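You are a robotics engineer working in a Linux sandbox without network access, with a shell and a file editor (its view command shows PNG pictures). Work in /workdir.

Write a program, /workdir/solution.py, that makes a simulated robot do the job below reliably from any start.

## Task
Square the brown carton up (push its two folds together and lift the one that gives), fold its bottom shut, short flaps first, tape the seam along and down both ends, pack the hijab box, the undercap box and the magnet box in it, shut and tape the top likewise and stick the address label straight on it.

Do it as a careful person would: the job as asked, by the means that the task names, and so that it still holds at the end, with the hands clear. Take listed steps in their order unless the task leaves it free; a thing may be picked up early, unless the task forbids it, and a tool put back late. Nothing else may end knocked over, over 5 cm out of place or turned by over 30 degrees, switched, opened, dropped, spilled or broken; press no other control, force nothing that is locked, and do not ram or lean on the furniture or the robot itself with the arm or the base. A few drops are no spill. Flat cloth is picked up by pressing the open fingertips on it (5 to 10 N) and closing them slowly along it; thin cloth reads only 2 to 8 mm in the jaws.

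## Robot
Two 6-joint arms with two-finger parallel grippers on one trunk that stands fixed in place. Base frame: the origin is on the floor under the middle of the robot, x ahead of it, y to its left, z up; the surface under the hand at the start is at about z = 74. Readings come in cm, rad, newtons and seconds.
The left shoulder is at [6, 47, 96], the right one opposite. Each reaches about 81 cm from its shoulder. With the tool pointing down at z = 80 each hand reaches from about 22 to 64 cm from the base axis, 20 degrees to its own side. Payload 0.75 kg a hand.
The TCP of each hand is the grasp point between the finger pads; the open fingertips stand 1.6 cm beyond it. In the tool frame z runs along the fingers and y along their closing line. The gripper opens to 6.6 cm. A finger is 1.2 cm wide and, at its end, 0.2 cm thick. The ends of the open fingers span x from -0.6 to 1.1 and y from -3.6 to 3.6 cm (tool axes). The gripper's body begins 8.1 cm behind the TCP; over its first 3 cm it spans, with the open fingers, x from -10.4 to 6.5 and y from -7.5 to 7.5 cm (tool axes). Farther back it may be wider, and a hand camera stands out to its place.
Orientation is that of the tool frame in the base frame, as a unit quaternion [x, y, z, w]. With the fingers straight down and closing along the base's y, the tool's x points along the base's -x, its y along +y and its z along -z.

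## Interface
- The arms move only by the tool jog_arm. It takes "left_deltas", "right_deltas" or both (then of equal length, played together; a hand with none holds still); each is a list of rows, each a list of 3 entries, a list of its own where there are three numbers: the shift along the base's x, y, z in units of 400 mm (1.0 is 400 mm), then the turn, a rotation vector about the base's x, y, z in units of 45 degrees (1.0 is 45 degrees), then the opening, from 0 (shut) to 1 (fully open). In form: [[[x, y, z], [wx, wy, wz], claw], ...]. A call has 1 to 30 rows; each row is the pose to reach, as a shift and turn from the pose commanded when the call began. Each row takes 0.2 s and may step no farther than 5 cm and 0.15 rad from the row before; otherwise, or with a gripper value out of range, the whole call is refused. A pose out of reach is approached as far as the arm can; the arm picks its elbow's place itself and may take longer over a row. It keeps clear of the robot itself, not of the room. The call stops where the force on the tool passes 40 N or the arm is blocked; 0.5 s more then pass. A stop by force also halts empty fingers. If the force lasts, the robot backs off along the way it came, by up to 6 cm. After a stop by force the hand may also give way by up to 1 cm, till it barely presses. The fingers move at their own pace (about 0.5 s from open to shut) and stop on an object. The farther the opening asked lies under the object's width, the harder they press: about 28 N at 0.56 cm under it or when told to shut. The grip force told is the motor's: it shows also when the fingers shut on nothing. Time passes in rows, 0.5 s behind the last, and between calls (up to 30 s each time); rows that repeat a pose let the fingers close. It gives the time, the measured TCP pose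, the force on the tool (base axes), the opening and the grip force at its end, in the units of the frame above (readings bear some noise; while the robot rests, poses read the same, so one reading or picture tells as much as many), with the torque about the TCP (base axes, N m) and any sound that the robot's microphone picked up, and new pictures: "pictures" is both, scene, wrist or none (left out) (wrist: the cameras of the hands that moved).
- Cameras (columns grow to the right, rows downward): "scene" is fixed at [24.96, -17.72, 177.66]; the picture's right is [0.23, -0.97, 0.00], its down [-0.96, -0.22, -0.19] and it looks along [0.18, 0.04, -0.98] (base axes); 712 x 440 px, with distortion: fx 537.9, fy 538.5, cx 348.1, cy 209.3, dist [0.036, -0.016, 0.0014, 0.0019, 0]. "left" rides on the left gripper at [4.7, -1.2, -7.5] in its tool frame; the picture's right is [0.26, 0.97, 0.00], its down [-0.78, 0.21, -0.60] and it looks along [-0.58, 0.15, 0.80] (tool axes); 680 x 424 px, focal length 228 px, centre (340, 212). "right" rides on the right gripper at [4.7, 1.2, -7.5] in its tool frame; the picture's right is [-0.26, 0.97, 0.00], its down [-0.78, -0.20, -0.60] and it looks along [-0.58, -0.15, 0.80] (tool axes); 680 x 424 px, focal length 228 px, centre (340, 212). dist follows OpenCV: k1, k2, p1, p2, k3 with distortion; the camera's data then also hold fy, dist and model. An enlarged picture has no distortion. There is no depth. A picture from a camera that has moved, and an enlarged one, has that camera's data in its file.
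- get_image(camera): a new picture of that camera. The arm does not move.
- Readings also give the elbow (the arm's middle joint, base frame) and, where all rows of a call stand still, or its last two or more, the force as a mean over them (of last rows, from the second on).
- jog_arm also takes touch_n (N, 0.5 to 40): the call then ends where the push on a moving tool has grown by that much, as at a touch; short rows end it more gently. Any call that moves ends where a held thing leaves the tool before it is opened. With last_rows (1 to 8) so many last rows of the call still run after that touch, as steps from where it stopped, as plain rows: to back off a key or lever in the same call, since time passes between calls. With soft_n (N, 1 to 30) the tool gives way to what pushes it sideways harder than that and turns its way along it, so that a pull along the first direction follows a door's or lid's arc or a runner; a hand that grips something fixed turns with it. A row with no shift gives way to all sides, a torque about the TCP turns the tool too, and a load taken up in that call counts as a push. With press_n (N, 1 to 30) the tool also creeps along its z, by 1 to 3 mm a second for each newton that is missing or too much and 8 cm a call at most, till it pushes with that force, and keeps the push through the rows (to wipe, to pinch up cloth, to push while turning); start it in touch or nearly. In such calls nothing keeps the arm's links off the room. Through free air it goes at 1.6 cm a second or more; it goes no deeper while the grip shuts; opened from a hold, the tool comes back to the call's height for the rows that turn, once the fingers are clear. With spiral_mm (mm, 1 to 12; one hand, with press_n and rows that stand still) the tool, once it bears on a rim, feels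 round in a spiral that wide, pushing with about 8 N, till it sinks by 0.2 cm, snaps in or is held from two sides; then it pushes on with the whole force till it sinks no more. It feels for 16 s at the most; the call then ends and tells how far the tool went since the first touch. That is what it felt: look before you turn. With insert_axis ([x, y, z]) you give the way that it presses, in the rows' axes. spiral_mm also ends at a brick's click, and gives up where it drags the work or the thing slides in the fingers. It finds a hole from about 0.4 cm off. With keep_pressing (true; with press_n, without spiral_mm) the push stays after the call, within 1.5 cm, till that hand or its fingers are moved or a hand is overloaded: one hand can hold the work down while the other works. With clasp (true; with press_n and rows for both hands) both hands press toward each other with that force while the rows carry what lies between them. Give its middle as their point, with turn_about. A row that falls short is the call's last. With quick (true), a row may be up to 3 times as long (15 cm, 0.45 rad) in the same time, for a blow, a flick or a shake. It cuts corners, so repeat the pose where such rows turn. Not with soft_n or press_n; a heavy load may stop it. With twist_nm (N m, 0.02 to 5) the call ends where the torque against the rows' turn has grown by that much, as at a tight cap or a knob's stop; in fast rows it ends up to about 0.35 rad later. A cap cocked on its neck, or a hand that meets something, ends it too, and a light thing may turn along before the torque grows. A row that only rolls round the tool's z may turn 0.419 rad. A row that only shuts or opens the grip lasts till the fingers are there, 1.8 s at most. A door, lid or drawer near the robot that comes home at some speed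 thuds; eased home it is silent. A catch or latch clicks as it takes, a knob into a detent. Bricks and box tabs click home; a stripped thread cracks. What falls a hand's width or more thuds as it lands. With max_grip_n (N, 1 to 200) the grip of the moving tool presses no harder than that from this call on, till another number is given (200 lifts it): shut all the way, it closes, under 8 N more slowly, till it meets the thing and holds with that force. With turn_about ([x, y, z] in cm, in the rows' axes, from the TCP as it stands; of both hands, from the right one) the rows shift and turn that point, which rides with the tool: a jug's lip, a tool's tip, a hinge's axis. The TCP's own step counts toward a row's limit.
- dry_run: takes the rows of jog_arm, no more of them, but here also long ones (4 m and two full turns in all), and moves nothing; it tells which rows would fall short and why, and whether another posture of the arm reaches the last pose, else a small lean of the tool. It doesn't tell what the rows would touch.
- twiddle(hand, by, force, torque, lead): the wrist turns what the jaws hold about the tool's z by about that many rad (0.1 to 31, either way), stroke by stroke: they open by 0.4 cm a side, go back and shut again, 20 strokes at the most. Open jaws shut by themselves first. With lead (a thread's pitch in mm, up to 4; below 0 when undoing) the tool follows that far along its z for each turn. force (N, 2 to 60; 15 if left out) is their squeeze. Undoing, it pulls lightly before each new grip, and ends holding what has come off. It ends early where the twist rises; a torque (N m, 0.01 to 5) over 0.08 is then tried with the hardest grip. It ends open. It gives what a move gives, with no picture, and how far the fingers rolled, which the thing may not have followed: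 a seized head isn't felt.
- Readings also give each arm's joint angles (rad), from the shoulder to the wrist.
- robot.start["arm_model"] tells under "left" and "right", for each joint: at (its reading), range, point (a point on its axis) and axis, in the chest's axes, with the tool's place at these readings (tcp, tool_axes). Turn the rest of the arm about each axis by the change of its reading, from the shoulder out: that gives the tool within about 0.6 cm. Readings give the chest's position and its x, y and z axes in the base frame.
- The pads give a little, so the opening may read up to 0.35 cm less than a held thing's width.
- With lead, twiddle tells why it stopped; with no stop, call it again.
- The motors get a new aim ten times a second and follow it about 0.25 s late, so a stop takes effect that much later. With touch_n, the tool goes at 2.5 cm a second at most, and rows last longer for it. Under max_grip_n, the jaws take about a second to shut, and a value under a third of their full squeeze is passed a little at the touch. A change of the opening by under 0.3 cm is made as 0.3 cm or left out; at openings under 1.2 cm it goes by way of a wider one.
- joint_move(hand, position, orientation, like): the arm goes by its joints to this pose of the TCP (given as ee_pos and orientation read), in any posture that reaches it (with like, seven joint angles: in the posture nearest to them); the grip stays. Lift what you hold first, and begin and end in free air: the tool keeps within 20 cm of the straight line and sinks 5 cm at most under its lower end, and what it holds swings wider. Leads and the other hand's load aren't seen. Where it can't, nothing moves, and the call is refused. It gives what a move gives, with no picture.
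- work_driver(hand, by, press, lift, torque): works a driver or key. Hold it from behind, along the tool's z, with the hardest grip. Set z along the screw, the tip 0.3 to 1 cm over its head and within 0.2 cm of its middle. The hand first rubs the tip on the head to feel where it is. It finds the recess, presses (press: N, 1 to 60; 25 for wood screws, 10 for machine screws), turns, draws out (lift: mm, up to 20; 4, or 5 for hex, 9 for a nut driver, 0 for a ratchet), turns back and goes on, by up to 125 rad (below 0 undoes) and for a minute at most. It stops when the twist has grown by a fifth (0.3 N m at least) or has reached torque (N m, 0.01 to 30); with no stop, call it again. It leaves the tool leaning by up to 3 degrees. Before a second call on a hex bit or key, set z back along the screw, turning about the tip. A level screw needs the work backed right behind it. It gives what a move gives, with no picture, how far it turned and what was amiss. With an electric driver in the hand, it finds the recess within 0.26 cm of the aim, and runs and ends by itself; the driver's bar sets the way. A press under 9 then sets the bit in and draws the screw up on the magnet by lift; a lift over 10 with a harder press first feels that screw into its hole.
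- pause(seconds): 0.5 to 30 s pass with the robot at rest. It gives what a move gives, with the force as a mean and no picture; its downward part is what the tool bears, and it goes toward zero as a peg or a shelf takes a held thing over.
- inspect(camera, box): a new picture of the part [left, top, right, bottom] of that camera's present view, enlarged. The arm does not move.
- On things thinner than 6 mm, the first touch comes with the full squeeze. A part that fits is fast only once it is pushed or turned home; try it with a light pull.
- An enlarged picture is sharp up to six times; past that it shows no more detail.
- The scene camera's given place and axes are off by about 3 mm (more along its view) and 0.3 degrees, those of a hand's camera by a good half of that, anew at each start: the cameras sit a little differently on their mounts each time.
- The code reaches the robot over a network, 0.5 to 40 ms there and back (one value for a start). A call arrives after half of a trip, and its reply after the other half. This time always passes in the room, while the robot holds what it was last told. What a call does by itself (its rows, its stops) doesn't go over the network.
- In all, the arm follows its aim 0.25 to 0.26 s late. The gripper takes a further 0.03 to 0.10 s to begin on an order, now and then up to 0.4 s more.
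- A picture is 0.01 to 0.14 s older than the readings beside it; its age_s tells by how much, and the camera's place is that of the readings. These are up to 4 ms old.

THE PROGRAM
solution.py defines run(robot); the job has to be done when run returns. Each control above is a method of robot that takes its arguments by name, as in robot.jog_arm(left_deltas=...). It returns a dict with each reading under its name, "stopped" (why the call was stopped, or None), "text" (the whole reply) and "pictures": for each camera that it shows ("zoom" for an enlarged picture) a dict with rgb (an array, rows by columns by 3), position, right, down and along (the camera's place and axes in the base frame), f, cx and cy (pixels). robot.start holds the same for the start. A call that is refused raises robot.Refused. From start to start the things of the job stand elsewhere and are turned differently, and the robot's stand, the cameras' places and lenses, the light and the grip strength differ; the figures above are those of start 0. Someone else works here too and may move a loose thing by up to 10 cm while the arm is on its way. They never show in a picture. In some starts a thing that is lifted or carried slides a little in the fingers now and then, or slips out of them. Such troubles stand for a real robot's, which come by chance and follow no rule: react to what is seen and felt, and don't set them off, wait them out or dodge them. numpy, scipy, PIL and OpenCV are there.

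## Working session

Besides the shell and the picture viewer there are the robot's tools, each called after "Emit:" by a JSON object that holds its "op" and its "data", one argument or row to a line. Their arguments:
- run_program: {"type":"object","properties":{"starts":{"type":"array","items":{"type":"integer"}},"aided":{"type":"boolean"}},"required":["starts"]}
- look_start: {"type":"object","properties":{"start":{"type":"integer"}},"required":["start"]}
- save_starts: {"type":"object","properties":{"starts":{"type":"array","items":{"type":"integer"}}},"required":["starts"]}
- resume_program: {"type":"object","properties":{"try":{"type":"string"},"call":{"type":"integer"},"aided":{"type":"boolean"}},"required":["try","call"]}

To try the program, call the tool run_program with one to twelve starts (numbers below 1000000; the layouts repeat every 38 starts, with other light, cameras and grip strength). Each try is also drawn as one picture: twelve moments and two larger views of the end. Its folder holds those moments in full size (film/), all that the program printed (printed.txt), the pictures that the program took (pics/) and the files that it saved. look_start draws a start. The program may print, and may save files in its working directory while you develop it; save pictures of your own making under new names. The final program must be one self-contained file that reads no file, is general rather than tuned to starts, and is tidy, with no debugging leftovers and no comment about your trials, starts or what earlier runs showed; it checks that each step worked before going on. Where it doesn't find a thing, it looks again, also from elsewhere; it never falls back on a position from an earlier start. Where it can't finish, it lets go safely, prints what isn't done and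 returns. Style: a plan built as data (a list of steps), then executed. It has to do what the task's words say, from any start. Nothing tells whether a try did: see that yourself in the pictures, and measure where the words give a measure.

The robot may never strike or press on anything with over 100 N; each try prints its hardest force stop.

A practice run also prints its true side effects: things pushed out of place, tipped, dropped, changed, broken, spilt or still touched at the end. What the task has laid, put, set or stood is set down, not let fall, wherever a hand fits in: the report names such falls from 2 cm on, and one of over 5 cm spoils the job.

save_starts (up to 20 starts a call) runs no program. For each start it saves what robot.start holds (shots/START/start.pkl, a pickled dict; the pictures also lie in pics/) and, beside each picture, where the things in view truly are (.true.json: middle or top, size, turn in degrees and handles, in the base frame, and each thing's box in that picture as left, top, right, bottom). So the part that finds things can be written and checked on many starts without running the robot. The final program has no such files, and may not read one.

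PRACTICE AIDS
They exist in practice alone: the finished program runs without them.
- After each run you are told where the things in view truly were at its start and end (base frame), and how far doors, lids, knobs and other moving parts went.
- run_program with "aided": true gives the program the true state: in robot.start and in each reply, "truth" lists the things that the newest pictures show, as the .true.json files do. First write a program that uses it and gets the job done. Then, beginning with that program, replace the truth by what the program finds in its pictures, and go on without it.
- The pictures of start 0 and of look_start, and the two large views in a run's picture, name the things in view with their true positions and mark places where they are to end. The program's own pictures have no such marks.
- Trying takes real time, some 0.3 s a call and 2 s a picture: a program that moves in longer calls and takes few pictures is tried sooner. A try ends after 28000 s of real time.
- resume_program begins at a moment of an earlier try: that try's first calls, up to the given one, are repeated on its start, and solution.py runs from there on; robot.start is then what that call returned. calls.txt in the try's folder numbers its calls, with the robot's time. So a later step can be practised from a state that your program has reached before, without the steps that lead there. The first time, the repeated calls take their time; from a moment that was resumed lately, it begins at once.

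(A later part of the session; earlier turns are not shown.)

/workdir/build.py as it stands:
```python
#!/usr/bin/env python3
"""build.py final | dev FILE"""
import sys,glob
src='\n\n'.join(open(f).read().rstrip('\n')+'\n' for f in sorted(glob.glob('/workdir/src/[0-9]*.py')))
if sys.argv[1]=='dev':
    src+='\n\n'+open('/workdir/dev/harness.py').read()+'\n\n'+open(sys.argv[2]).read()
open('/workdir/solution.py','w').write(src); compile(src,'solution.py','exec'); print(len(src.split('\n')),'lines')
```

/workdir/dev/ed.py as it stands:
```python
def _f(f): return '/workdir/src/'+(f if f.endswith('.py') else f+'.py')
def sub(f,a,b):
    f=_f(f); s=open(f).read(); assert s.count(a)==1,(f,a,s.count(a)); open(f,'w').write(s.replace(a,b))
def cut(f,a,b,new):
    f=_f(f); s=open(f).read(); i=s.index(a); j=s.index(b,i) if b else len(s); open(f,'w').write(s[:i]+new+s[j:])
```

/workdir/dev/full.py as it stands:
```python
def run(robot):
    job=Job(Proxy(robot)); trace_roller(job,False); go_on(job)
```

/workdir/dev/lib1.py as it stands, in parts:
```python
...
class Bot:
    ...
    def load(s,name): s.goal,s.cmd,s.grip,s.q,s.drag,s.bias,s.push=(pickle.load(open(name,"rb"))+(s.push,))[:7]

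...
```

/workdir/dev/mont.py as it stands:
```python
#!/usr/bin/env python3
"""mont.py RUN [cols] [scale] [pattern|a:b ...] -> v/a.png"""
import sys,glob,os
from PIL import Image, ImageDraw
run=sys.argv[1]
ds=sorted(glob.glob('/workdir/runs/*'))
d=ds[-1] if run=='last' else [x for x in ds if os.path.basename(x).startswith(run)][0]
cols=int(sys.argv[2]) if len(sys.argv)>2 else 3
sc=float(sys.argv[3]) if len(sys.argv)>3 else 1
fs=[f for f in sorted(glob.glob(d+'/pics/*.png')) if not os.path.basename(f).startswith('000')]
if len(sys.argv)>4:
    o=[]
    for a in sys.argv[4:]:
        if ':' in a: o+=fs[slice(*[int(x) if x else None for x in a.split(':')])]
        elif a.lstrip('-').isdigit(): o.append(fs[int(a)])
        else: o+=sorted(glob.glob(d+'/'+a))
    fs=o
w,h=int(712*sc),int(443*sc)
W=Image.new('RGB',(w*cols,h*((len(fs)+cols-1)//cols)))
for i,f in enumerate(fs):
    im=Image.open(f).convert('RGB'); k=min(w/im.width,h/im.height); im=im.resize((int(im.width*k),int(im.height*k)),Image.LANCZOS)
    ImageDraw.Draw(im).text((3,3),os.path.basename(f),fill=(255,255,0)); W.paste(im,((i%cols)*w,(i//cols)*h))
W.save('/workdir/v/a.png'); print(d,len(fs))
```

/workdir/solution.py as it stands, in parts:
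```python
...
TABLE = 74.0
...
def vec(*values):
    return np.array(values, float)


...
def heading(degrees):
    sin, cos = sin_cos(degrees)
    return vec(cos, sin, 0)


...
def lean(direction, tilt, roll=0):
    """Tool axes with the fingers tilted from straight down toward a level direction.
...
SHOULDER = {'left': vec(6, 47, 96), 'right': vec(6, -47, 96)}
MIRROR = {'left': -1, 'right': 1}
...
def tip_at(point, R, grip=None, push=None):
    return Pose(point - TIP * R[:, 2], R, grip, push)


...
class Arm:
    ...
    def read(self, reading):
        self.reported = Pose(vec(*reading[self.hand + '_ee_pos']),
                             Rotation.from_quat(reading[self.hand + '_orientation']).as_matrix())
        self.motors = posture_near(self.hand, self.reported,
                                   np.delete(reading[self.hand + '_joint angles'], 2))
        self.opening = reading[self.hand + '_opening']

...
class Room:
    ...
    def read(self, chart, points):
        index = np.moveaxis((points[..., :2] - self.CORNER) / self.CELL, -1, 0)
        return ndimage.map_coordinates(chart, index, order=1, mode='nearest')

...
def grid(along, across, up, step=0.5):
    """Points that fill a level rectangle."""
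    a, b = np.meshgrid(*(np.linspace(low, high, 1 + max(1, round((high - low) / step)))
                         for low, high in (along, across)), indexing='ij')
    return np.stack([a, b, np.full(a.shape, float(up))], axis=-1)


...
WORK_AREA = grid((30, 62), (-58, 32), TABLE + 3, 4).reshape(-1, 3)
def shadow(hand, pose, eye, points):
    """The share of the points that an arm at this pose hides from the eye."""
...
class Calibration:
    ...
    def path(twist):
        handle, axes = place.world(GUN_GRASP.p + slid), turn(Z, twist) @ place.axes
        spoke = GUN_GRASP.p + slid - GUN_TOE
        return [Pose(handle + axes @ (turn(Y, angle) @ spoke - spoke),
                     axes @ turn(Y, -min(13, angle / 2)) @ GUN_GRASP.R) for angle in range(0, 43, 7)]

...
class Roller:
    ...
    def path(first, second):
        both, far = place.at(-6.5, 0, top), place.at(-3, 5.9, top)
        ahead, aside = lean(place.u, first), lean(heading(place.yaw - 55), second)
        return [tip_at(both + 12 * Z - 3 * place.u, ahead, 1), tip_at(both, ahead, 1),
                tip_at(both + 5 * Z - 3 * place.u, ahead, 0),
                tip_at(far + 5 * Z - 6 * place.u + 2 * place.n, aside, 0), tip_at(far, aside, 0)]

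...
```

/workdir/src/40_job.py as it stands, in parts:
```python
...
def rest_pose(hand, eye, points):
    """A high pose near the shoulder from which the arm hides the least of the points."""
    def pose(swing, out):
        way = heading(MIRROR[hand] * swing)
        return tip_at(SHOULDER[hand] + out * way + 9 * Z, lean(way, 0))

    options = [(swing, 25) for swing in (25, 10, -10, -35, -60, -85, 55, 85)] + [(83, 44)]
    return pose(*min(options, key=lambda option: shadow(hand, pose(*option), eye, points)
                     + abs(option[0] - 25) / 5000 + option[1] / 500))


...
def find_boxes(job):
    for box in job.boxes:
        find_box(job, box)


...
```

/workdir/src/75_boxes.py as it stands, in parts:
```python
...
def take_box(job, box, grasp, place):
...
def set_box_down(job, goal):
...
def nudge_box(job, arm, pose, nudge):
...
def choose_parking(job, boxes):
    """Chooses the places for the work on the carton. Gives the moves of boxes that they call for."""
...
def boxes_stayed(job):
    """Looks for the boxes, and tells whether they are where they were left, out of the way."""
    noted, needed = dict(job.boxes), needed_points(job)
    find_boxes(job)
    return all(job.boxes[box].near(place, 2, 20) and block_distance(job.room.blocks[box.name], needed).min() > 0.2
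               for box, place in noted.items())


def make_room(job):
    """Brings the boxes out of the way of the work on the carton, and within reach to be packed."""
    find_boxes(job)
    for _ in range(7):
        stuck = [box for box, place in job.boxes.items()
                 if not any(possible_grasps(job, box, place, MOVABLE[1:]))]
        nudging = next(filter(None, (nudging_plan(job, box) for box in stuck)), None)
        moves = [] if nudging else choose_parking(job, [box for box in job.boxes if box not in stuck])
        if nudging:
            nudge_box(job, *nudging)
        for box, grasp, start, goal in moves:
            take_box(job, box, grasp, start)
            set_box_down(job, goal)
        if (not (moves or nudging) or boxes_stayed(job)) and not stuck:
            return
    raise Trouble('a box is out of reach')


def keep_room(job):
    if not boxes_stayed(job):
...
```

```bash
cd /workdir; ls runs/159_start15/pics | head -20; cat runs/159_start15/pics/*scene.json | head -c 600; echo; cat src/20_arms.py | sed -n 180,479p
```

```text
000_left.json
000_left.png
000_right.json
000_right.png
000_scene.json
000_scene.png
007_scene.json
007_scene.png
013_zoom.json
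013_zoom.png
019_zoom.json
019_zoom.png
{"position": [-8.09, -96.38, 150.92], "right": [0.798, -0.6026, 0.0], "down": [-0.3269, -0.4329, -0.8401], "along": [0.5063, 0.6704, -0.5424], "f": 609.3, "cx": 348.1, "cy": 209.3, "fy": 610.0, "dist": [0.036, -0.016, 0.0014, 0.0019, 0], "model": "radial", "age_s": 0.078}{"position": [-8.09, -96.38, 150.92], "right": [0.798, -0.6026, 0.0], "down": [-0.3269, -0.4329, -0.8401], "along": [0.5063, 0.6704, -0.5424], "f": 609.3, "cx": 348.1, "cy": 209.3, "fy": 610.0, "dist": [0.036, -0.016, 0.0014, 0.0019, 0], "model": "radial", "age_s": 0.055}
        return within_reach(self.hand, Pose(motors.p + lead[:3], matrix(lead[3:]) @ motors.R, goal.grip), 2)

    def at(self, place, R, grip=None, push=None):
        """The pose that puts the working point at a place."""
        return Pose(place - R @ self.point, R, grip, push)

    def place(self):
        """Where the working point is."""
        return self.pose.p + self.pose.R @ self.point

    def lag(self):
        """How far the working point is short of its goal."""
        return self.goal.p + self.goal.R @ self.point - self.place()

    def correct(self):
        """Takes up what the arm falls short by in free air."""
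        shift = np.clip(self.goal.p - self.pose.p, -1.5, 1.5)
        twist = np.clip(rotvec(self.goal.R @ self.pose.R.T), -0.06, 0.06)
        self.trim = self.trim + 0.8 * np.r_[shift, twist]

    def force(self, free=None):
        """The force on the working point, from how far the joints yield.

        free is a direction in which the force is known to be small.
        """
        q, told = self.joints, posture_near(self.hand, self.told, self.motors)
        yielded = self.motors - told + SAG + DRAG * self.drag
        torque = (STIFFNESS * yielded + self._holding_torque(q)) / TORQUE_NOISE
        lever = jacobian(self.hand, q, self.point)[:3].T / TORQUE_NOISE[:, None]
        if free is not None:
            lever, torque = np.vstack([lever, free / 1.5]), np.r_[torque, 0]
        return np.linalg.lstsq(lever, torque, rcond=None)[0]

    def give(self, direction):
        """How far the working point yields to one newton."""
        lever = direction @ jacobian(self.hand, self.q, self.point)[:3]
        return float((lever ** 2 / STIFFNESS).sum())


def hand_points(grip):
    """Points on the outside of a hand (tool axes): fingers, rail, camera, bracket and wrist."""
    half = grip * OPENING / 2
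    points = [(x * (0.6 + 0.34 * back), y * min(half + 0.2 + 0.5 * back, 6.5), TIP - back)
              for back in (0, 1.2, 2.5, 4, 6.5) for x in (-1, 0, 1) for y in (-1, 1)]
    points += [(x, y, z) for x in (-2, 2) for y in (-7.5, -4, 0, 4, 7.5) for z in (-8.1, -11.1)]
    points += [(x, y, z) for x in (-10.4, -7) for y in (-2.2, 0, 2.2) for z in (-8.1, -10, -12)]
    points += [(6.5, y, z) for y in (-2.5, 0, 2.5) for z in (-6.8, -9.5)]
    points += [(x, y, z) for x in (-3.5, 3.5) for y in (-3.5, 3.5) for z in (-15, -19, -23)]
    return np.array(points, float)


def outer_points(pose, extent=np.zeros((0, 3))):
    return pose.p + np.vstack([hand_points(pose.grip), extent]) @ pose.R.T


def sweep(hand, start, end, lift):
    """Poses along a straight line of the joints, with the arm raised in between."""
    shares = np.linspace(0, 1, 8 + math.ceil(np.abs(end - start).sum() / 0.02))[:, None]
    line = start + shares * (end - start)
    line[:, 1:3] += lift * np.clip(5 * np.minimum(shares, 1 - shares), 0, 1) * (RAISED - line[:, 1:3])
    poses = [chain(hand, q)[0] for q in line]
    kept = poses[:1]
    for pose, following in zip(poses[1:], poses[2:]):
        if steps_between(kept[-1], following, 4.4, 0.135) > 1:
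            kept.append(pose)
    return kept[1:] + poses[-1:]


class Body:
    """Both arms, moved together."""

    def __init__(self, robot, room):
        self.robot, self.room = robot, room
        self.left, self.right = self.arms = Arm('left', robot.start), Arm('right', robot.start)
        self.heard = ''

    def _take(self, reading):
        self.heard += ''.join(line for line in reading['text'].splitlines() if line.startswith('heard'))
        for arm in self.arms:
            arm.read(reading)

    def _jog(self, commands, goals, options):
        """Plays the commands for these goals. Gives the goals to go on with, and why they stopped."""
        rows = {arm.hand + '_deltas': [[((c.p - arm.told.p) / 40).tolist(),
                                        (rotvec(c.R @ arm.told.R.T) / (math.pi / 4)).tolist(),
                                        float(np.clip(c.grip, 0, 1))] for c in path]
                for arm, path in commands.items()}
        reading = self.robot.jog_arm(**rows, **options)
        self._take(reading)
        for arm, path in commands.items():
            arm.told = path[-1]
        if reading['stopped']:
            for arm in self.arms:
                arm.restart(arm.goal.grip)
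            lost = re.search(r'row (\d+) \((\w+) hand\): the held thing left', reading['stopped'])
            if lost and not len(getattr(self, lost[2]).extent):
                # The open fingers have only come off something that they touched.
                return goals[int(lost[1]) - 1:], None
            return [], reading['stopped']
        short = re.search(r'out of reach.*?row (\d+)(?:.*?short by ([\d.]+) cm and ([\d.]+) rad)?', reading['text'])
        if not short:
            return [], None
        for arm, goal in goals[int(short[1]) - 1].items():
            arm.told, arm.told_exactly = arm.aim(goal._replace(p=arm.pose.p, R=arm.pose.R)), False
        slight = short[2] and float(short[2]) < 1 and float(short[3]) < 0.08
        return goals[int(short[1]):], None if slight else 'a pose was out of reach'

    def move(self, waypoints, speed=4.0, spin=0.12, hold=0, may_stop=False, **options):
        """Follows straight lines through waypoints, each a pose for every arm that moves.

        speed and spin are cm and rad to a row. Tells whether the arms got to the end.
        """
        arms = list(waypoints[0])
        last, goals = {arm: arm.goal for arm in arms}, []
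        for waypoint in waypoints:
            full = {arm: Pose(*(old if new is None else new
                                for old, new in zip(last[arm], waypoint[arm]))) for arm in arms}
            count = max(max(steps_between(last[arm], full[arm], speed, spin),
                            math.ceil(norm(full[arm].push - last[arm].push) / 2.5)) for arm in arms)
            goals += [{arm: blend(last[arm], full[arm], (i + 1) / count) for arm in arms}
                      for i in range(count)]
            last = full
        goals += [last] * hold
        self.heard = ''
        while goals:
            commands, rows = {arm: [arm.told] for arm in arms}, []
            while goals and len(rows) < 25 and all(
                    norm(rotvec(goals[0][arm].R @ arm.told.R.T)) < 2.7 for arm in arms):
                aims = {arm: arm.aim(goal) for arm, goal in goals[0].items()}
                count = max(steps_between(commands[arm][-1], aims[arm], 4.9, 0.148) for arm in arms)
                rows += [goals.pop(0)] * count
                for arm, path in commands.items():
                    path += [blend(path[-1], aims[arm], (i + 1) / count) for i in range(count)]
            left_over, why = self._jog({arm: path[1:] for arm, path in commands.items()}, rows, options)
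            if why and may_stop:
                return False
            if why:
                raise Trouble(f'the arm stopped ({why})')
            goals = left_over + goals
        return True

    def go(self, arm, *poses, **options):
        return self.move([{arm: pose} for pose in poses], **options)

    def shift(self, arm, by, **options):
        return self.go(arm, Pose(arm.goal.p + by), **options)

    def wait(self, seconds):
        self._take(self.robot.pause(seconds=seconds))

    def settle(self, *arms, times=1):
        """Brings arms that are in free air onto their goals."""
        for _ in range(times):
            for arm in arms:
                arm.correct()
            self.move([{arm: Pose() for arm in arms}])
        for arm in arms:
            arm.correct()

    def touch_down(self, arms, depth, step):
        """Lowers the hands step by step, each until it bears on something."""
        for _ in range(round(depth / step)):
            free = [arm for arm in arms if arm.lag()[2] > -0.38]
            if free:
                self.move([{arm: Pose(arm.goal.p - step * Z) for arm in free}])

    def level(self, arm, tolerance=0.06):
        """Works the arm through its friction to just the height of its goal."""
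        for _ in range(8):
            short = arm.goal.p[2] - arm.pose.p[2]
            if abs(short) < tolerance:
                return
            change = np.r_[np.linalg.solve(jacobian(arm.hand, arm.q)[:3, :3], short * Z), ZERO]
            reverses = (change * arm.drag < 0) & (np.abs(change) > 0.001)
            arm.drag = np.where(reverses, np.sign(change) / 2, arm.drag)
            arm.bias = arm.bias + change
            self.go(arm, Pose())

    def set_joints(self, arm, motors):
        """Commands the joints themselves, after which the commanded pose is known exactly."""
        pose = chain(arm.hand, motors)[0]
        reading = self.robot.joint_move(hand=arm.hand, position=pose.p.tolist(),
                                        orientation=Rotation.from_matrix(pose.R).as_quat().tolist(),
                                        like=np.insert(motors, 2, 0).tolist())
        self._take(reading)
        arm.restart(arm.goal.grip)
        if reading['stopped']:
            raise Trouble(f"the arm stopped ({reading['stopped']})")
        arm.told, arm.told_exactly = pose, True

    def flip_wrist(self, arm):
        """Bends a nearly straight wrist over to its other side, which jogging cannot do."""
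        motors = arm.q - arm.offsets
        motors[WRIST_BEND] *= -1
        self.set_joints(arm, motors)

    def _route(self, arm, end, grip):
        """The lowest sweep to a posture that keeps the hand and its load clear of the room."""
        def clearance(pose):
            points = outer_points(pose._replace(grip=grip), arm.extent)
            return min(self.room.clearance(points), points[:, 2].min() - TABLE)

        wanted = np.clip(0.8 * min(clearance(arm.goal), clearance(chain(arm.hand, end)[0])), 1, 3)
        routes = []
        for lift in (0, 0.15, 0.3, 0.5, 0.8):
            poses = sweep(arm.hand, arm.q, end, lift)
            lacking = sum(max(0.0, wanted - clearance(pose)) for pose in poses)
            routes.append((lacking + lift, poses))
            if not lacking:
                break
        return [pose._replace(grip=grip, push=ZERO) for pose in min(routes, key=lambda r: r[0])[1]]

    def _sweep(self, ends, grips):
        routes = {arm: self._route(arm, end, grips[arm]) for arm, end in ends.items()}
        for arm in ends:
            arm.relax()
        self.move([{arm: route[min(i, len(route) - 1)] for arm, route in routes.items()}
                   for i in range(max(map(len, routes.values())))], speed=4.5, spin=0.14)

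    def travel(self, waypoints):
        """Swings the arms through free air to the first waypoint, in postures that suit them all."""
        ends, grips, folded = {}, {}, {}
        for arm, first in waypoints[0].items():
            ends[arm], ease = best_posture(arm.hand, [waypoint[arm] for waypoint in waypoints])
            if ease < -0.2:
                raise Trouble(f'the {arm.hand} arm cannot reach that')
            grips[arm] = arm.goal.grip if first.grip is None else first.grip
            bend = arm.q[WRIST_BEND]
            if bend * ends[arm][WRIST_BEND] < 0:
                rolls = ends[arm] if bend > 0 else arm.q
                folded[arm] = np.r_[FOLDED, rolls[3], 0.3 * np.sign(bend), rolls[5]]
        if folded:
            self._sweep(folded, grips)
        for arm in folded:
            self.flip_wrist(arm)
        self._sweep(ends, grips)
        for arm, end in ends.items():
            if np.abs(arm.joints - end).max() > 0.5:
                raise Trouble(f'the {arm.hand} arm took another posture')
            if not arm.told_exactly:
                goal = arm.goal
                self.set_joints(arm, arm.motors + SAG)
                self.go(arm, goal)
            arm.correct()

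    def reach(self, arm, *poses):
        self.travel([{arm: pose} for pose in poses])


Block = namedtuple('Block', 'place length width height')


def block_distance(block, points):
    local = block.place.local(points)
    beyond = np.stack([np.abs(local[..., 0]) - block.length / 2,
                       np.abs(local[..., 1]) - block.width / 2, local[..., 2] - block.height], -1)
    return np.linalg.norm(np.maximum(beyond, 0), axis=-1) + np.minimum(beyond.max(axis=-1), 0)


class Room:
    """What stands in the hands' way: known things as blocks, and other clutter as maps."""

    CORNER, CELLS, CELL = vec(15, -85), (150, 300), 0.5
    LOW, TALL = 4.5, 30.0
    UNSEEN = {'unseen near': Block(Place(55, 0, 0), 60, 180, 9.5),
              'unseen far': Block(Place(75, 0, 0), 28, 180, TALL)}

    def __init__(self):
        self.blocks = {'platform': Block(Place(0, 0, 0), 42, 140, 10.5), **self.UNSEEN}
        self.edge = 25.0
        self.clutter, self.free = {}, np.zeros(self.CELLS)

    def cells(self):
        index = np.moveaxis(np.indices(self.CELLS), 0, -1)
        return np.dstack([self.CORNER + self.CELL * index, np.full(self.CELLS, TABLE)])

    def chart(self, low, tall, free):
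        """Takes the cells that hold low or tall clutter, and those that are free."""
        self.clutter = {height: self.CELL * np.maximum(ndimage.distance_transform_edt(~mask) - 0.8, 0)
                        for height, mask in ((self.LOW, low), (self.TALL, tall)) if mask.any()}
        self.free = self.CELL * ndimage.distance_transform_edt(free)

    def read(self, chart, points):
        index = np.moveaxis((points[..., :2] - self.CORNER) / self.CELL, -1, 0)
        return ndimage.map_coordinates(chart, index, order=1, mode='nearest')

    def elbow_room(self, points):
        """How far points lie inside the free part of the table."""
        return self.read(self.free, points)

    def distances(self, points, without=()):
        """How far points are from everything on the table but the things named."""
        found = [np.hypot(self.read(chart, points), np.maximum(points[..., 2] - TABLE - height, 0))
                 for height, chart in self.clutter.items()]
        found += [block_distance(block, points) for name, block in self.blocks.items()
                  if name not in without]
        return np.min(found, axis=0)

    def clearance(self, points, without=()):
        return float(self.distances(points, without).min())
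```

```bash
cd /workdir; ./lg 153_start15 | head -40; ls runs/153_start15/pics | grep png | tail -40 | tr '\n' ' '
```

```text
/workdir/runs/153_start15
>> 0 find the things call 0 t=0
   flat [49.1 -10.4 -89.8] TRUE [49 -10.5 -90]
>> 1 move the boxes out of the way call 54 t=79
XX call 136 Trouble(a box is out of reach) make_room:2566
   look_closely hijab box [44.5 4.8 1.1] exp [44.8 5.5 1.1] TRUE ([44.4 4.9 75.9] 1 0)
   hold_now hijab box [0.1 0 -0] 0 0.84
   look_closely hijab box [51.5 9.9 -14] exp [51.8 10.8 -17.2] TRUE ([51.5 10.1 75.9] -14 0)
   hold_now hijab box [0.5 0 -0.3] 32 0.58
   !! call 210 stopped in row 3 (left hand): F40 
XX call 210 Trouble(the arm stopped (stopped in row 3 (left hand): F40)) move:436 < go:441 < set_box_down:2515 < make_room:2563
   hold_now hijab box [0.8 0 -1] 16.6 0.29
XX call 227 Trouble(there is no room for the boxes beside the carton) choose_parking:2541 < make_room:2558
XX call 230 Trouble(there is no room for the boxes beside the carton) choose_parking:2541 < make_room:2558
XX call 233 Trouble(there is no room for the boxes beside the carton) choose_parking:2541 < make_room:2558
XX call 236 Trouble(there is no room for the boxes beside the carton) choose_parking:2541 < make_room:2558
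END [move the boxes out of the way] 324.1
142_scene.png 144_scene.png 145_scene.png 154_scene.png 156_scene.png 157_scene.png 159_scene.png 161_scene.png 162_scene.png 171_scene.png 173_scene.png 174_scene.png 183_scene.png 185_scene.png 186_scene.png 195_scene.png 197_scene.png 198_scene.png 202_left.png 207_left.png 211_left.png 218_scene.png 219_scene.png 220_scene.png 224_left.png 229_left.png 233_left.png 242_left.png 252_scene.png 253_scene.png 254_scene.png 255_scene.png 256_scene.png 257_scene.png 258_scene.png 259_scene.png 260_scene.png 261_scene.png 262_scene.png 263_scene.png 
```

```bash
cd /workdir; python dev/mont.py 153_start15 2 0.9 pics/142_scene.png pics/145_scene.png pics/198_scene.png pics/252_scene.png
```

```text
/workdir/runs/153_start15 4
```

View /workdir/v/a.png

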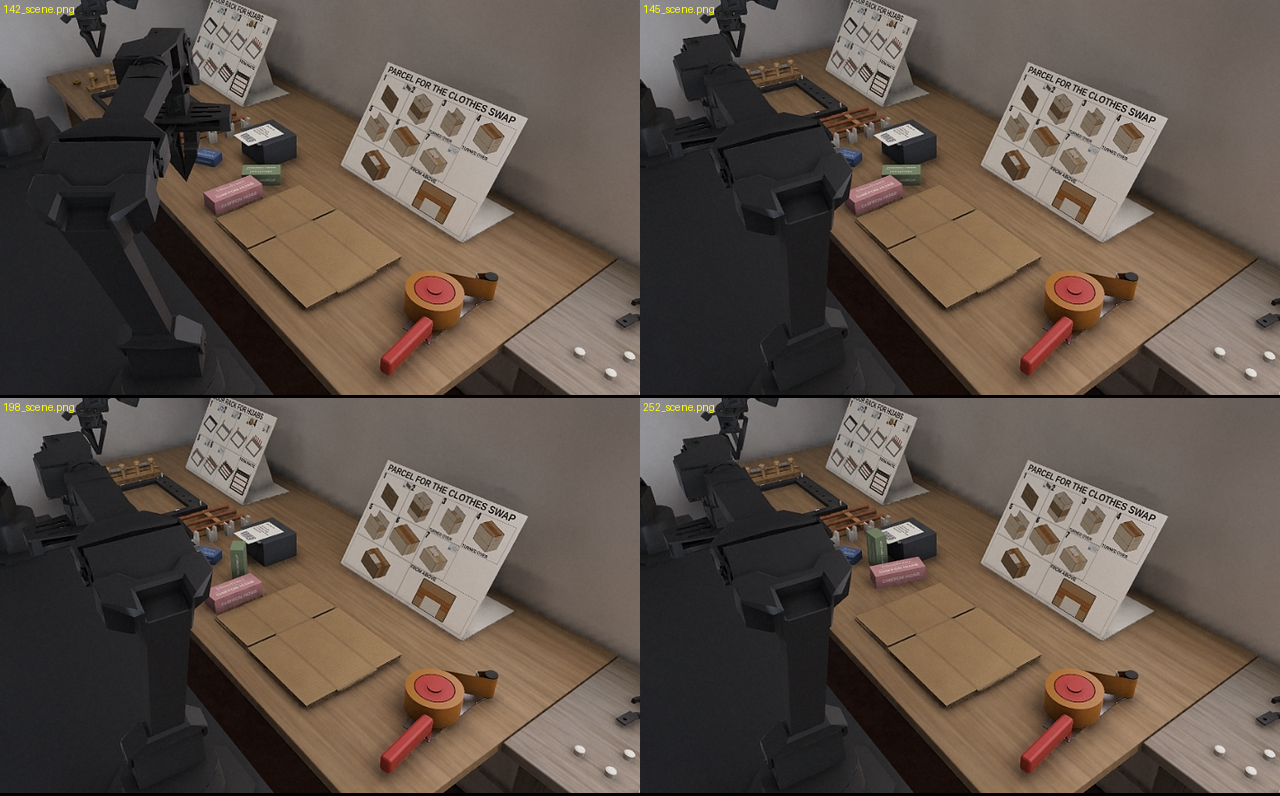

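```bash
cd /workdir; python build.py dev dev/full.py >/dev/null; cat > dev/t40.py <<'E'
import sys,json,glob; sys.path.insert(0,'/workdir')
exec(open('/workdir/solution.py').read())
eyes={}
for f in glob.glob('/workdir/shots/*/pics/000_scene.json')+glob.glob('/workdir/runs/15*/pics/000_scene.json'):
    p=json.load(open(f))['position']; eyes[tuple(p)]=f.split('/')[3]
def pose(hand,swing,out,up=9):
    way = heading(MIRROR[hand] * swing)
    return tip_at(SHOULDER[hand] + out * way + up * Z, lean(way, 0))
base=[(s,25) for s in (25, 10, -10, -35, -60, -85, 55, 85)]
ext=[(s,45) for s in (10,-15,-40,-65,-90)]
T={'work':WORK_AREA,'park':vec(36,22,TABLE)+grid((-12,12),(-12,12),0,3).reshape(-1,3),'box':vec(48,26,TABLE)+grid((-9,9),(-9,9),0,3).reshape(-1,3),'carton':vec(37,-6,TABLE+10)+grid((-15,15),(-15,15),0,3).reshape(-1,3)}
for e,n in eyes.items():
    row=[]
    for k,P in T.items():
        for hand in('left','right'):
            b=min((shadow(hand,pose(hand,*o),vec(*e),P),o) for o in base)
            if b[0]>0.08:
                x=min((shadow(hand,pose(hand,*o),vec(*e),P),o) for o in ext); t=shadow(hand,pose(hand,83,44),vec(*e),P)
                row.append(f'{k} {hand[0]} {b[0]:.2f}{b[1]} ext {x[0]:.2f}{x[1]} tuck {t:.2f}')
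    if row: print(n,e,*row,sep='\n    ')
print(len(eyes))
E
python dev/t40.py
```

```text
151_start15
    (-8.09, -96.38, 150.92)
    work r 0.14(85, 25) ext 0.33(10, 45) tuck 0.03
    park r 0.43(10, 25) ext 0.11(-40, 45) tuck 0.41
    box r 0.37(85, 25) ext 0.12(-90, 45) tuck 0.00
    carton r 0.27(-10, 25) ext 0.55(-90, 45) tuck 0.12
84
```

```bash
cd /workdir/dev; python - <<'E'
from ed import *
sub('40_job',"+ [(83, 44)]","+ [(-40, 45)]")
sub('75_boxes','''        moves = [] if nudging else choose_parking(job, [box for box in job.boxes if box not in stuck])
        if nudging:
            nudge_box(job, *nudging)
        for box, grasp, start, goal in moves:
            take_box(job, box, grasp, start)
            set_box_down(job, goal)
        if (not (moves or nudging) or boxes_stayed(job)) and not stuck:
            return
''','''        if nudging:
            nudge_box(job, *nudging)
            find_boxes(job)
            continue
        moves = choose_parking(job, [box for box in job.boxes if box not in stuck])
        for box, grasp, start, goal in moves:
            take_box(job, box, grasp, start)
            set_box_down(job, goal)
        if (not moves or boxes_stayed(job)) and not stuck:
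            return
''')
E
cat r7.py; cd ..; python build.py dev dev/r7.py; echo 159_start5 5 > dev/which.txt
```

```text
def run(robot):
    run_,idx,*more=open('/workdir/dev/which.txt').read().split(); idx=int(idx)
    job=load_job(robot,run_,f's{idx}'); n=int(more[0]) if more else 1
    def fn():
        job.zoom(job.carton.at(up=job.rim),17); P,a,_=truth_carton(job); c=job.carton
        log('   at',job.robot.calls,'L',rnd(c.local(job.left.place())),'push',rnd(job.left.goal.push@c.axes),'R',rnd(c.local(job.right.place())),'push',rnd(job.right.goal.push@c.axes),rnd(P),a)
    chop(job,fn,n); nosweep(job); globals()["save_job"]=lambda *a:None
    PLAN[idx]=PLAN[idx]._replace(tries=1)
    go_on(job,idx,idx+1)
3085 lines
```

Emit:
{"op": "resume_program", "data": {
  "try": "159_start5",
  "call": 252,
  "aided": true
}}

```text
start 5: the program ran to its end; ended at 566 s after 65 calls; force stops 0; side effects: none; picture: runs/160_start5/film.png
truly, at the start (base frame, cm): hijab box middle [34.0, 11.6, 75.9], turned -94.0 degrees; brown carton inside top [51.8, -10.2, 81.8], turned -141.0 degrees; undercap box middle [34.0, 25.9, 75.7], turned -97.0 degrees; magnet box middle [54.8, 19.0, 75.3], turned 121.0 degrees; address label middle [66.2, 14.8, 81.5], turned -83.0 degrees; brown carton back wall middle [43.1, -23.1, 75.1], turned to 178.0 degrees (shut 90.0, open 0.0); brown carton back bottom flap middle [37.4, -16.2, 75.1], turned to 0.0 degrees (shut 90.0, open 0.0); brown carton right bottom flap middle [35.0, -18.7, 74.4], turned to -0.0 degrees (shut 90.0, open 0.0); brown carton back top flap middle [48.7, -30.0, 75.1], turned to 0.0 degrees (shut 90.0, open 0.0); brown carton front bottom flap middle [49.0, -6.7, 74.2], turned to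 0.0 degrees (shut 90.0, open 0.0); rung bracket middle [37.5, 35.5, 76.1], turned -94.0 degrees; brown carton left wall middle [57.4, -11.4, 74.8], turned to 2.0 degrees (shut 90.0, open 0.0); brown carton left bottom flap middle [52.0, -4.8, 74.8], turned to 0.0 degrees (shut 90.0, open 0.0); rung bracket middle [43.3, 35.5, 76.1], turned -90.0 degrees; brown carton front top flap middle [60.3, -20.5, 74.2], turned to 0.0 degrees (shut 90.0, open 0.0); brown carton left top flap middle [62.8, -18.0, 74.8], turned to 0.0 degrees (shut 90.0, open 0.0)
truly, at the end (base frame, cm): brown carton middle [38.4, -9.0, 86.6], turned -44.0 degrees; hijab box middle [58.2, 27.9, 75.9], turned 163.0 degrees; brown carton inside top [43.8, -3.5, 91.1], turned -44.0 degrees; undercap box middle [34.0, 25.9, 75.7], turned -97.0 degrees; magnet box middle [54.8, 19.0, 75.3], turned 121.0 degrees; address label middle [66.2, 14.8, 81.5], turned -83.0 degrees; rung bracket middle [37.5, 35.5, 76.1], turned -94.0 degrees; rung bracket middle [43.3, 35.5, 76.1], turned -90.0 degrees; rung bracket middle [49.1, 35.5, 76.1], turned -86.0 degrees; brown carton left wall middle [35.9, 4.0, 86.6], turned to 87.4 degrees (shut 90.0, open 0.0); rung middle [51.5, 40.7, 75.9], turned 0.0 degrees; brown carton left bottom flap middle [38.6, 1.3, 91.1], turned to 93.1 degrees (shut 90.0, open 0.0); rung middle [51.5, 45.5, 75.9], turned 0.0 degrees; rung bracket middle [54.9, 35.5, 76.1], turned -94.0 degrees; rung rest middle [51.5, 45.5, 75.0], turned -90.0 degrees; rung middle [51.5, 50.3, 75.9], turned 0.0 degrees
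truly, parts that move: brown carton back wall turns from 90 (shut) to 0 (open) degrees: 178 at the start, 45 to 178 on the way, 92.6 at the end; brown carton back bottom flap turns from 90 (shut) to 0 (open) degrees: 0 at the start, 0 to 86.4 on the way, 50.1 at the end; brown carton right bottom flap turns from 90 (shut) to 0 (open) degrees: -0 at the start, -0 to 151 on the way, 89.6 at the end; brown carton back top flap turns from 90 (shut) to 0 (open) degrees: 0 at the start, 0 to 10.5 on the way, 1.8 at the end; brown carton front bottom flap turns from 90 (shut) to 0 (open) degrees: 0 at the start, -0.1 to 18.5 on the way, 6.8 at the end; brown carton left wall turns from 90 (shut) to 0 (open) degrees: 2 at the start, 2 to 135 on the way, 87.4 at the end; brown carton left bottom flap turns from 90 (shut) to 0 (open) degrees: 0 at the start, 0 to 153.6 on the way, 93.1 at the end; brown carton front top flap turns from 90 (shut) to 0 (open) degrees: 0 at the start, -1.2 to 2 on the way, -0.7 at the end
Trying to fold the long bottom flaps: the long flaps do not fold down.
UNDONE fold the long bottom flaps
```

```bash
cd /workdir; ./lg 160 210 | sed 's/push/p/g'; ls runs/160*/pics | grep zoom.png | tr '\n' ' '
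```

```text
/workdir/runs/160_start5
>> 5 fold the long bottom flaps call 252 t=514
   stand ([37.6 -6.3 -55.3] (0 90 0 85 0)) TRUE [37.2 -6.1 -53] {fbf: 1 rbf: 99 rw: 87 ftf: 1 lw: 87} (86.6 90)
   confirm [0.2 0.2 0] 1 0.6 0.6
   at 257 L [1.5 11.8 22.4] p [0 0 0] R [-0.1 -11.9 22.4] p [0 0 0] [37.2 -6.1 -53] {bbf: 0 fbf: 1 bw: 93 rbf: 99 lbf: 98 rw: 87 btf: 1 lw: 87 ftf: 1}
   at 259 L [1.5 11.8 22.3] p [0 0 0] R [-0.1 -11.9 22.3] p [0 0 0] [37.2 -6.1 -53] {bbf: 0 fbf: 1 bw: 93 rbf: 99 lbf: 98 rw: 87 btf: 1 lw: 87 ftf: 1}
   at 261 L [1.5 11.8 22.2] p [0 0 0] R [-0 -12 22] p [0 0 0] [37.2 -6.1 -53] {bbf: 0 fbf: 1 bw: 93 rbf: 99 lbf: 98 rw: 87 btf: 1 ftf: 1 lw: 87}
   at 263 L [1.8 8.5 21.9] p [0 0 0] R [-0 -8.5 22.5] p [0 0 0] [37.2 -6.1 -53] {bbf: 0 fbf: 1 bw: 93 rbf: 99 lbf: 98 rw: 87 lw: 87 btf: 1 ftf: 1}
   at 265 L [1.9 7.3 22.2] p [-0 -4.4 -0.9] R [-0 -7.2 22.4] p [0 4.4 -0.9] [37.5 -6.8 -59] {bbf: 9 fbf: 12 bw: 93 rbf: 92 lbf: 95 rw: 87 lw: 87 btf: 1 ftf: 1}
   at 267 L [1.8 7.6 21.9] p [-0 -4 -1.9] R [-0.3 -6.4 22.2] p [0 3.5 -1.6] [37.7 -6.5 -60] {bbf: 12 fbf: 17 bw: 93 rbf: 91 lbf: 94 rw: 87 lw: 87 btf: 2}
   at 269 L [1.9 7.3 22.2] p [-0 -5.1 -2.4] R [-0.3 -6.3 22.2] p [0 4.5 -2.1] [37.7 -6.5 -60] {fbf: 17 bbf: 14 bw: 93 rbf: 91 lbf: 94 rw: 87 lw: 87 btf: 2}
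   at 271 L [2 6.3 22.3] p [0 -6 -2.8] R [-0.3 -6.3 22.2] p [-0 5.4 -2.5] [37.7 -6.5 -60] {fbf: 18 bbf: 26 bw: 93 rbf: 91 lbf: 94 rw: 87 lw: 87 btf: 2}
   at 273 L [1.7 3.9 21.8] p [-0 -5.3 -4.2] R [-0.3 -5.2 21.5] p [0 5.1 -4] [38.7 -5.9 -60] {fbf: 18 bbf: 55 rbf: 90 lbf: 94 bw: 93 rw: 87 lw: 87 ftf: -1 btf: 10}
   at 275 L [1.5 2.1 21.3] p [-0 -3.5 -4.4] R [0.4 -4.1 20.7] p [0 3.6 -4.5] [40.7 -5.2 -55] {fbf: 8 bbf: 47 lbf: 94 rbf: 89 bw: 93 lw: 87 rw: 87 ftf: -1 btf: 2}
   at 277 L [1.6 2.4 20.4] p [-0 -1.8 -3.6] R [0.3 -3.1 19.7] p [0 1.4 -2.9] [41.8 -4.6 -49] {fbf: 8 bbf: 55 lbf: 94 rbf: 89 bw: 93 lw: 87 rw: 87 ftf: -1 btf: 3}
   at 279 L [1.6 2.3 19.1] p [-0 -0.8 -3.6] R [0.1 -2.4 18.9] p [-0 0.2 -0.7] [42.6 -4.2 -45] {fbf: 8 bbf: 67 lbf: 94 rbf: 89 bw: 93 lw: 87 rw: 87 ftf: -1 btf: 4}
   at 281 L [1.5 2.1 17.8] p [-0 -0 -3.7] R [-0.1 -2.1 18] p [0 0 0] [43.1 -3.9 -43] {fbf: 7 lbf: 93 bbf: 82 rbf: 90 lw: 87 bw: 93 rw: 87 ftf: -1 btf: 5}
   at 284 L [1.5 2 17.5] p [0 0 0] R [-0.1 -2 17.9] p [0 0 0] [43.1 -3.8 -43] {fbf: 7 lbf: 93 bbf: 86 rbf: 90 lw: 87 bw: 93 rw: 87 ftf: -1 btf: 5}
   at 286 L [1.7 2.5 18.9] p [0 0 0] R [0.1 -2 17.9] p [0 0 0] [43.2 -4 -43] {fbf: 7 bbf: 71 lbf: 93 rbf: 90 lw: 87 bw: 93 rw: 87 ftf: -1 btf: 4}
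   at 288 L [1.7 2.9 19.8] p [0 0 0] R [0.1 -2 17.8] p [0 0 0] [43.2 -4 -43] {fbf: 7 bbf: 61 lbf: 93 rbf: 90 bw: 93 lw: 87 rw: 87 ftf: -1 btf: 3}
   at 290 L [1.8 3.7 20.7] p [0 0 0] R [0.1 -2 17.8] p [0 0 0] [43.2 -3.9 -43] {fbf: 7 bbf: 51 lbf: 93 rbf: 90 bw: 93 lw: 87 rw: 87 ftf: -1 btf: 2}
   at 292 L [1.9 4.4 21] p [0 0 0] R [0 -2 17.8] p [0 0 0] [43.6 -3.7 -44] {fbf: 7 bbf: 50 lbf: 93 rbf: 90 bw: 93 lw: 87 rw: 87 ftf: -1 btf: 2}
   at 294 L [1.9 5.5 21.5] p [0 0 0] R [0 -2 17.8] p [0 0 0] [43.6 -3.7 -44] {fbf: 7 bbf: 50 lbf: 93 rbf: 90 bw: 93 lw: 87 rw: 87 ftf: -1 btf: 2}
   at 296 L [1.9 6.6 21.9] p [0 0 0] R [0 -2 17.8] p [0 0 0] [43.7 -3.6 -44] {fbf: 7 bbf: 50 lbf: 93 rbf: 90 bw: 93 lw: 87 rw: 87 ftf: -1 btf: 2}
   at 298 L [2 7.5 28] p [0 0 0] R [0 -2 17.7] p [0 0 0] [43.6 -3.6 -44] {fbf: 7 bbf: 50 lbf: 93 lw: 87 rbf: 90 ftf: -1 bw: 93 rw: 87 btf: 2}
   at 300 L [2 7.5 28] p [0 0 0] R [0.1 -2 17.7] p [0 0 0] [43.6 -3.6 -44] {fbf: 7 bbf: 50 lbf: 93 lw: 87 rbf: 90 ftf: -1 bw: 93 rw: 87 btf: 2}
   at 302 L [2 7.5 28.1] p [0 0 0] R [0.1 -2.1 18.9] p [0 0 0] [43.6 -3.6 -44] {fbf: 7 bbf: 50 lbf: 93 rbf: 90 lw: 87 ftf: -1 bw: 93 rw: 87 btf: 2}
   at 304 L [2 7.5 28.1] p [0 0 0] R [-0 -2.7 20.1] p [0 0 0] [43.6 -3.6 -44] {fbf: 7 bbf: 50 lbf: 93 rbf: 90 lw: 87 bw: 93 ftf: -1 rw: 87 btf: 2}
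   at 306 L [2 7.5 28.2] p [0 0 0] R [-0 -3.6 20.9] p [0 0 0] [43.6 -3.6 -44] {fbf: 7 bbf: 50 lbf: 93 rbf: 90 lw: 87 bw: 93 ftf: -1 rw: 87 btf: 2}
   at 308 L [2 7.5 28.2] p [0 0 0] R [0 -4.7 21.5] p [0 0 0] [43.6 -3.6 -44] {fbf: 7 bbf: 50 lbf: 93 rbf: 90 lw: 87 bw: 93 ftf: -1 rw: 87 btf: 2}
   at 310 L [2 7.5 28.2] p [0 0 0] R [0 -5.6 22] p [0 0 0] [43.6 -3.6 -44] {fbf: 7 bbf: 50 rbf: 90 lbf: 93 bw: 93 lw: 87 ftf: -1 rw: 87 btf: 2}
   at 312 L [2 7.5 28.3] p [0 0 0] R [0 -6.5 22.4] p [0 0 0] [43.6 -3.6 -44] {fbf: 7 bbf: 50 rbf: 90 lbf: 93 bw: 93 lw: 87 rw: 87 ftf: -1 btf: 2}
   at 314 L [2 7.5 28.3] p [0 0 0] R [0.1 -7.1 28.6] p [0 0 0] [43.6 -3.6 -44] {bbf: 50 fbf: 7 rbf: 90 lbf: 93 bw: 93 lw: 87 rw: 87 btf: 2 ftf: -1}
   stand ([44.1 -3.8 -44.4] (6 90 48 90 0)) TRUE [43.6 -3.6 -44] {fbf: 7 rbf: 90 lw: 87 rw: 87 lbf: 93} (86.6 90)
XX call 316 Trouble(the long flaps do not fold down) fold_long_flaps:1903
END [fold the long bottom flaps] 565.9
292_zoom.png 293_zoom.png 298_zoom.png 300_zoom.png 302_zoom.png 304_zoom.png 306_zoom.png 308_zoom.png 310_zoom.png 312_zoom.png 314_zoom.png 316_zoom.png 318_zoom.png 320_zoom.png 322_zoom.png 325_zoom.png 327_zoom.png 329_zoom.png 332_zoom.png 334_zoom.png 336_zoom.png 338_zoom.png 340_zoom.png 342_zoom.png 344_zoom.png 346_zoom.png 348_zoom.png 350_zoom.png 352_zoom.png 354_zoom.png 356_zoom.png 358_zoom.png 
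```

```bash
cd /workdir; python dev/mont.py 160_start5 2 0.9 pics/304_zoom.png pics/308_zoom.png pics/312_zoom.png pics/314_zoom.png pics/316_zoom.png pics/318_zoom.png
```

```text
/workdir/runs/160_start5 6
```

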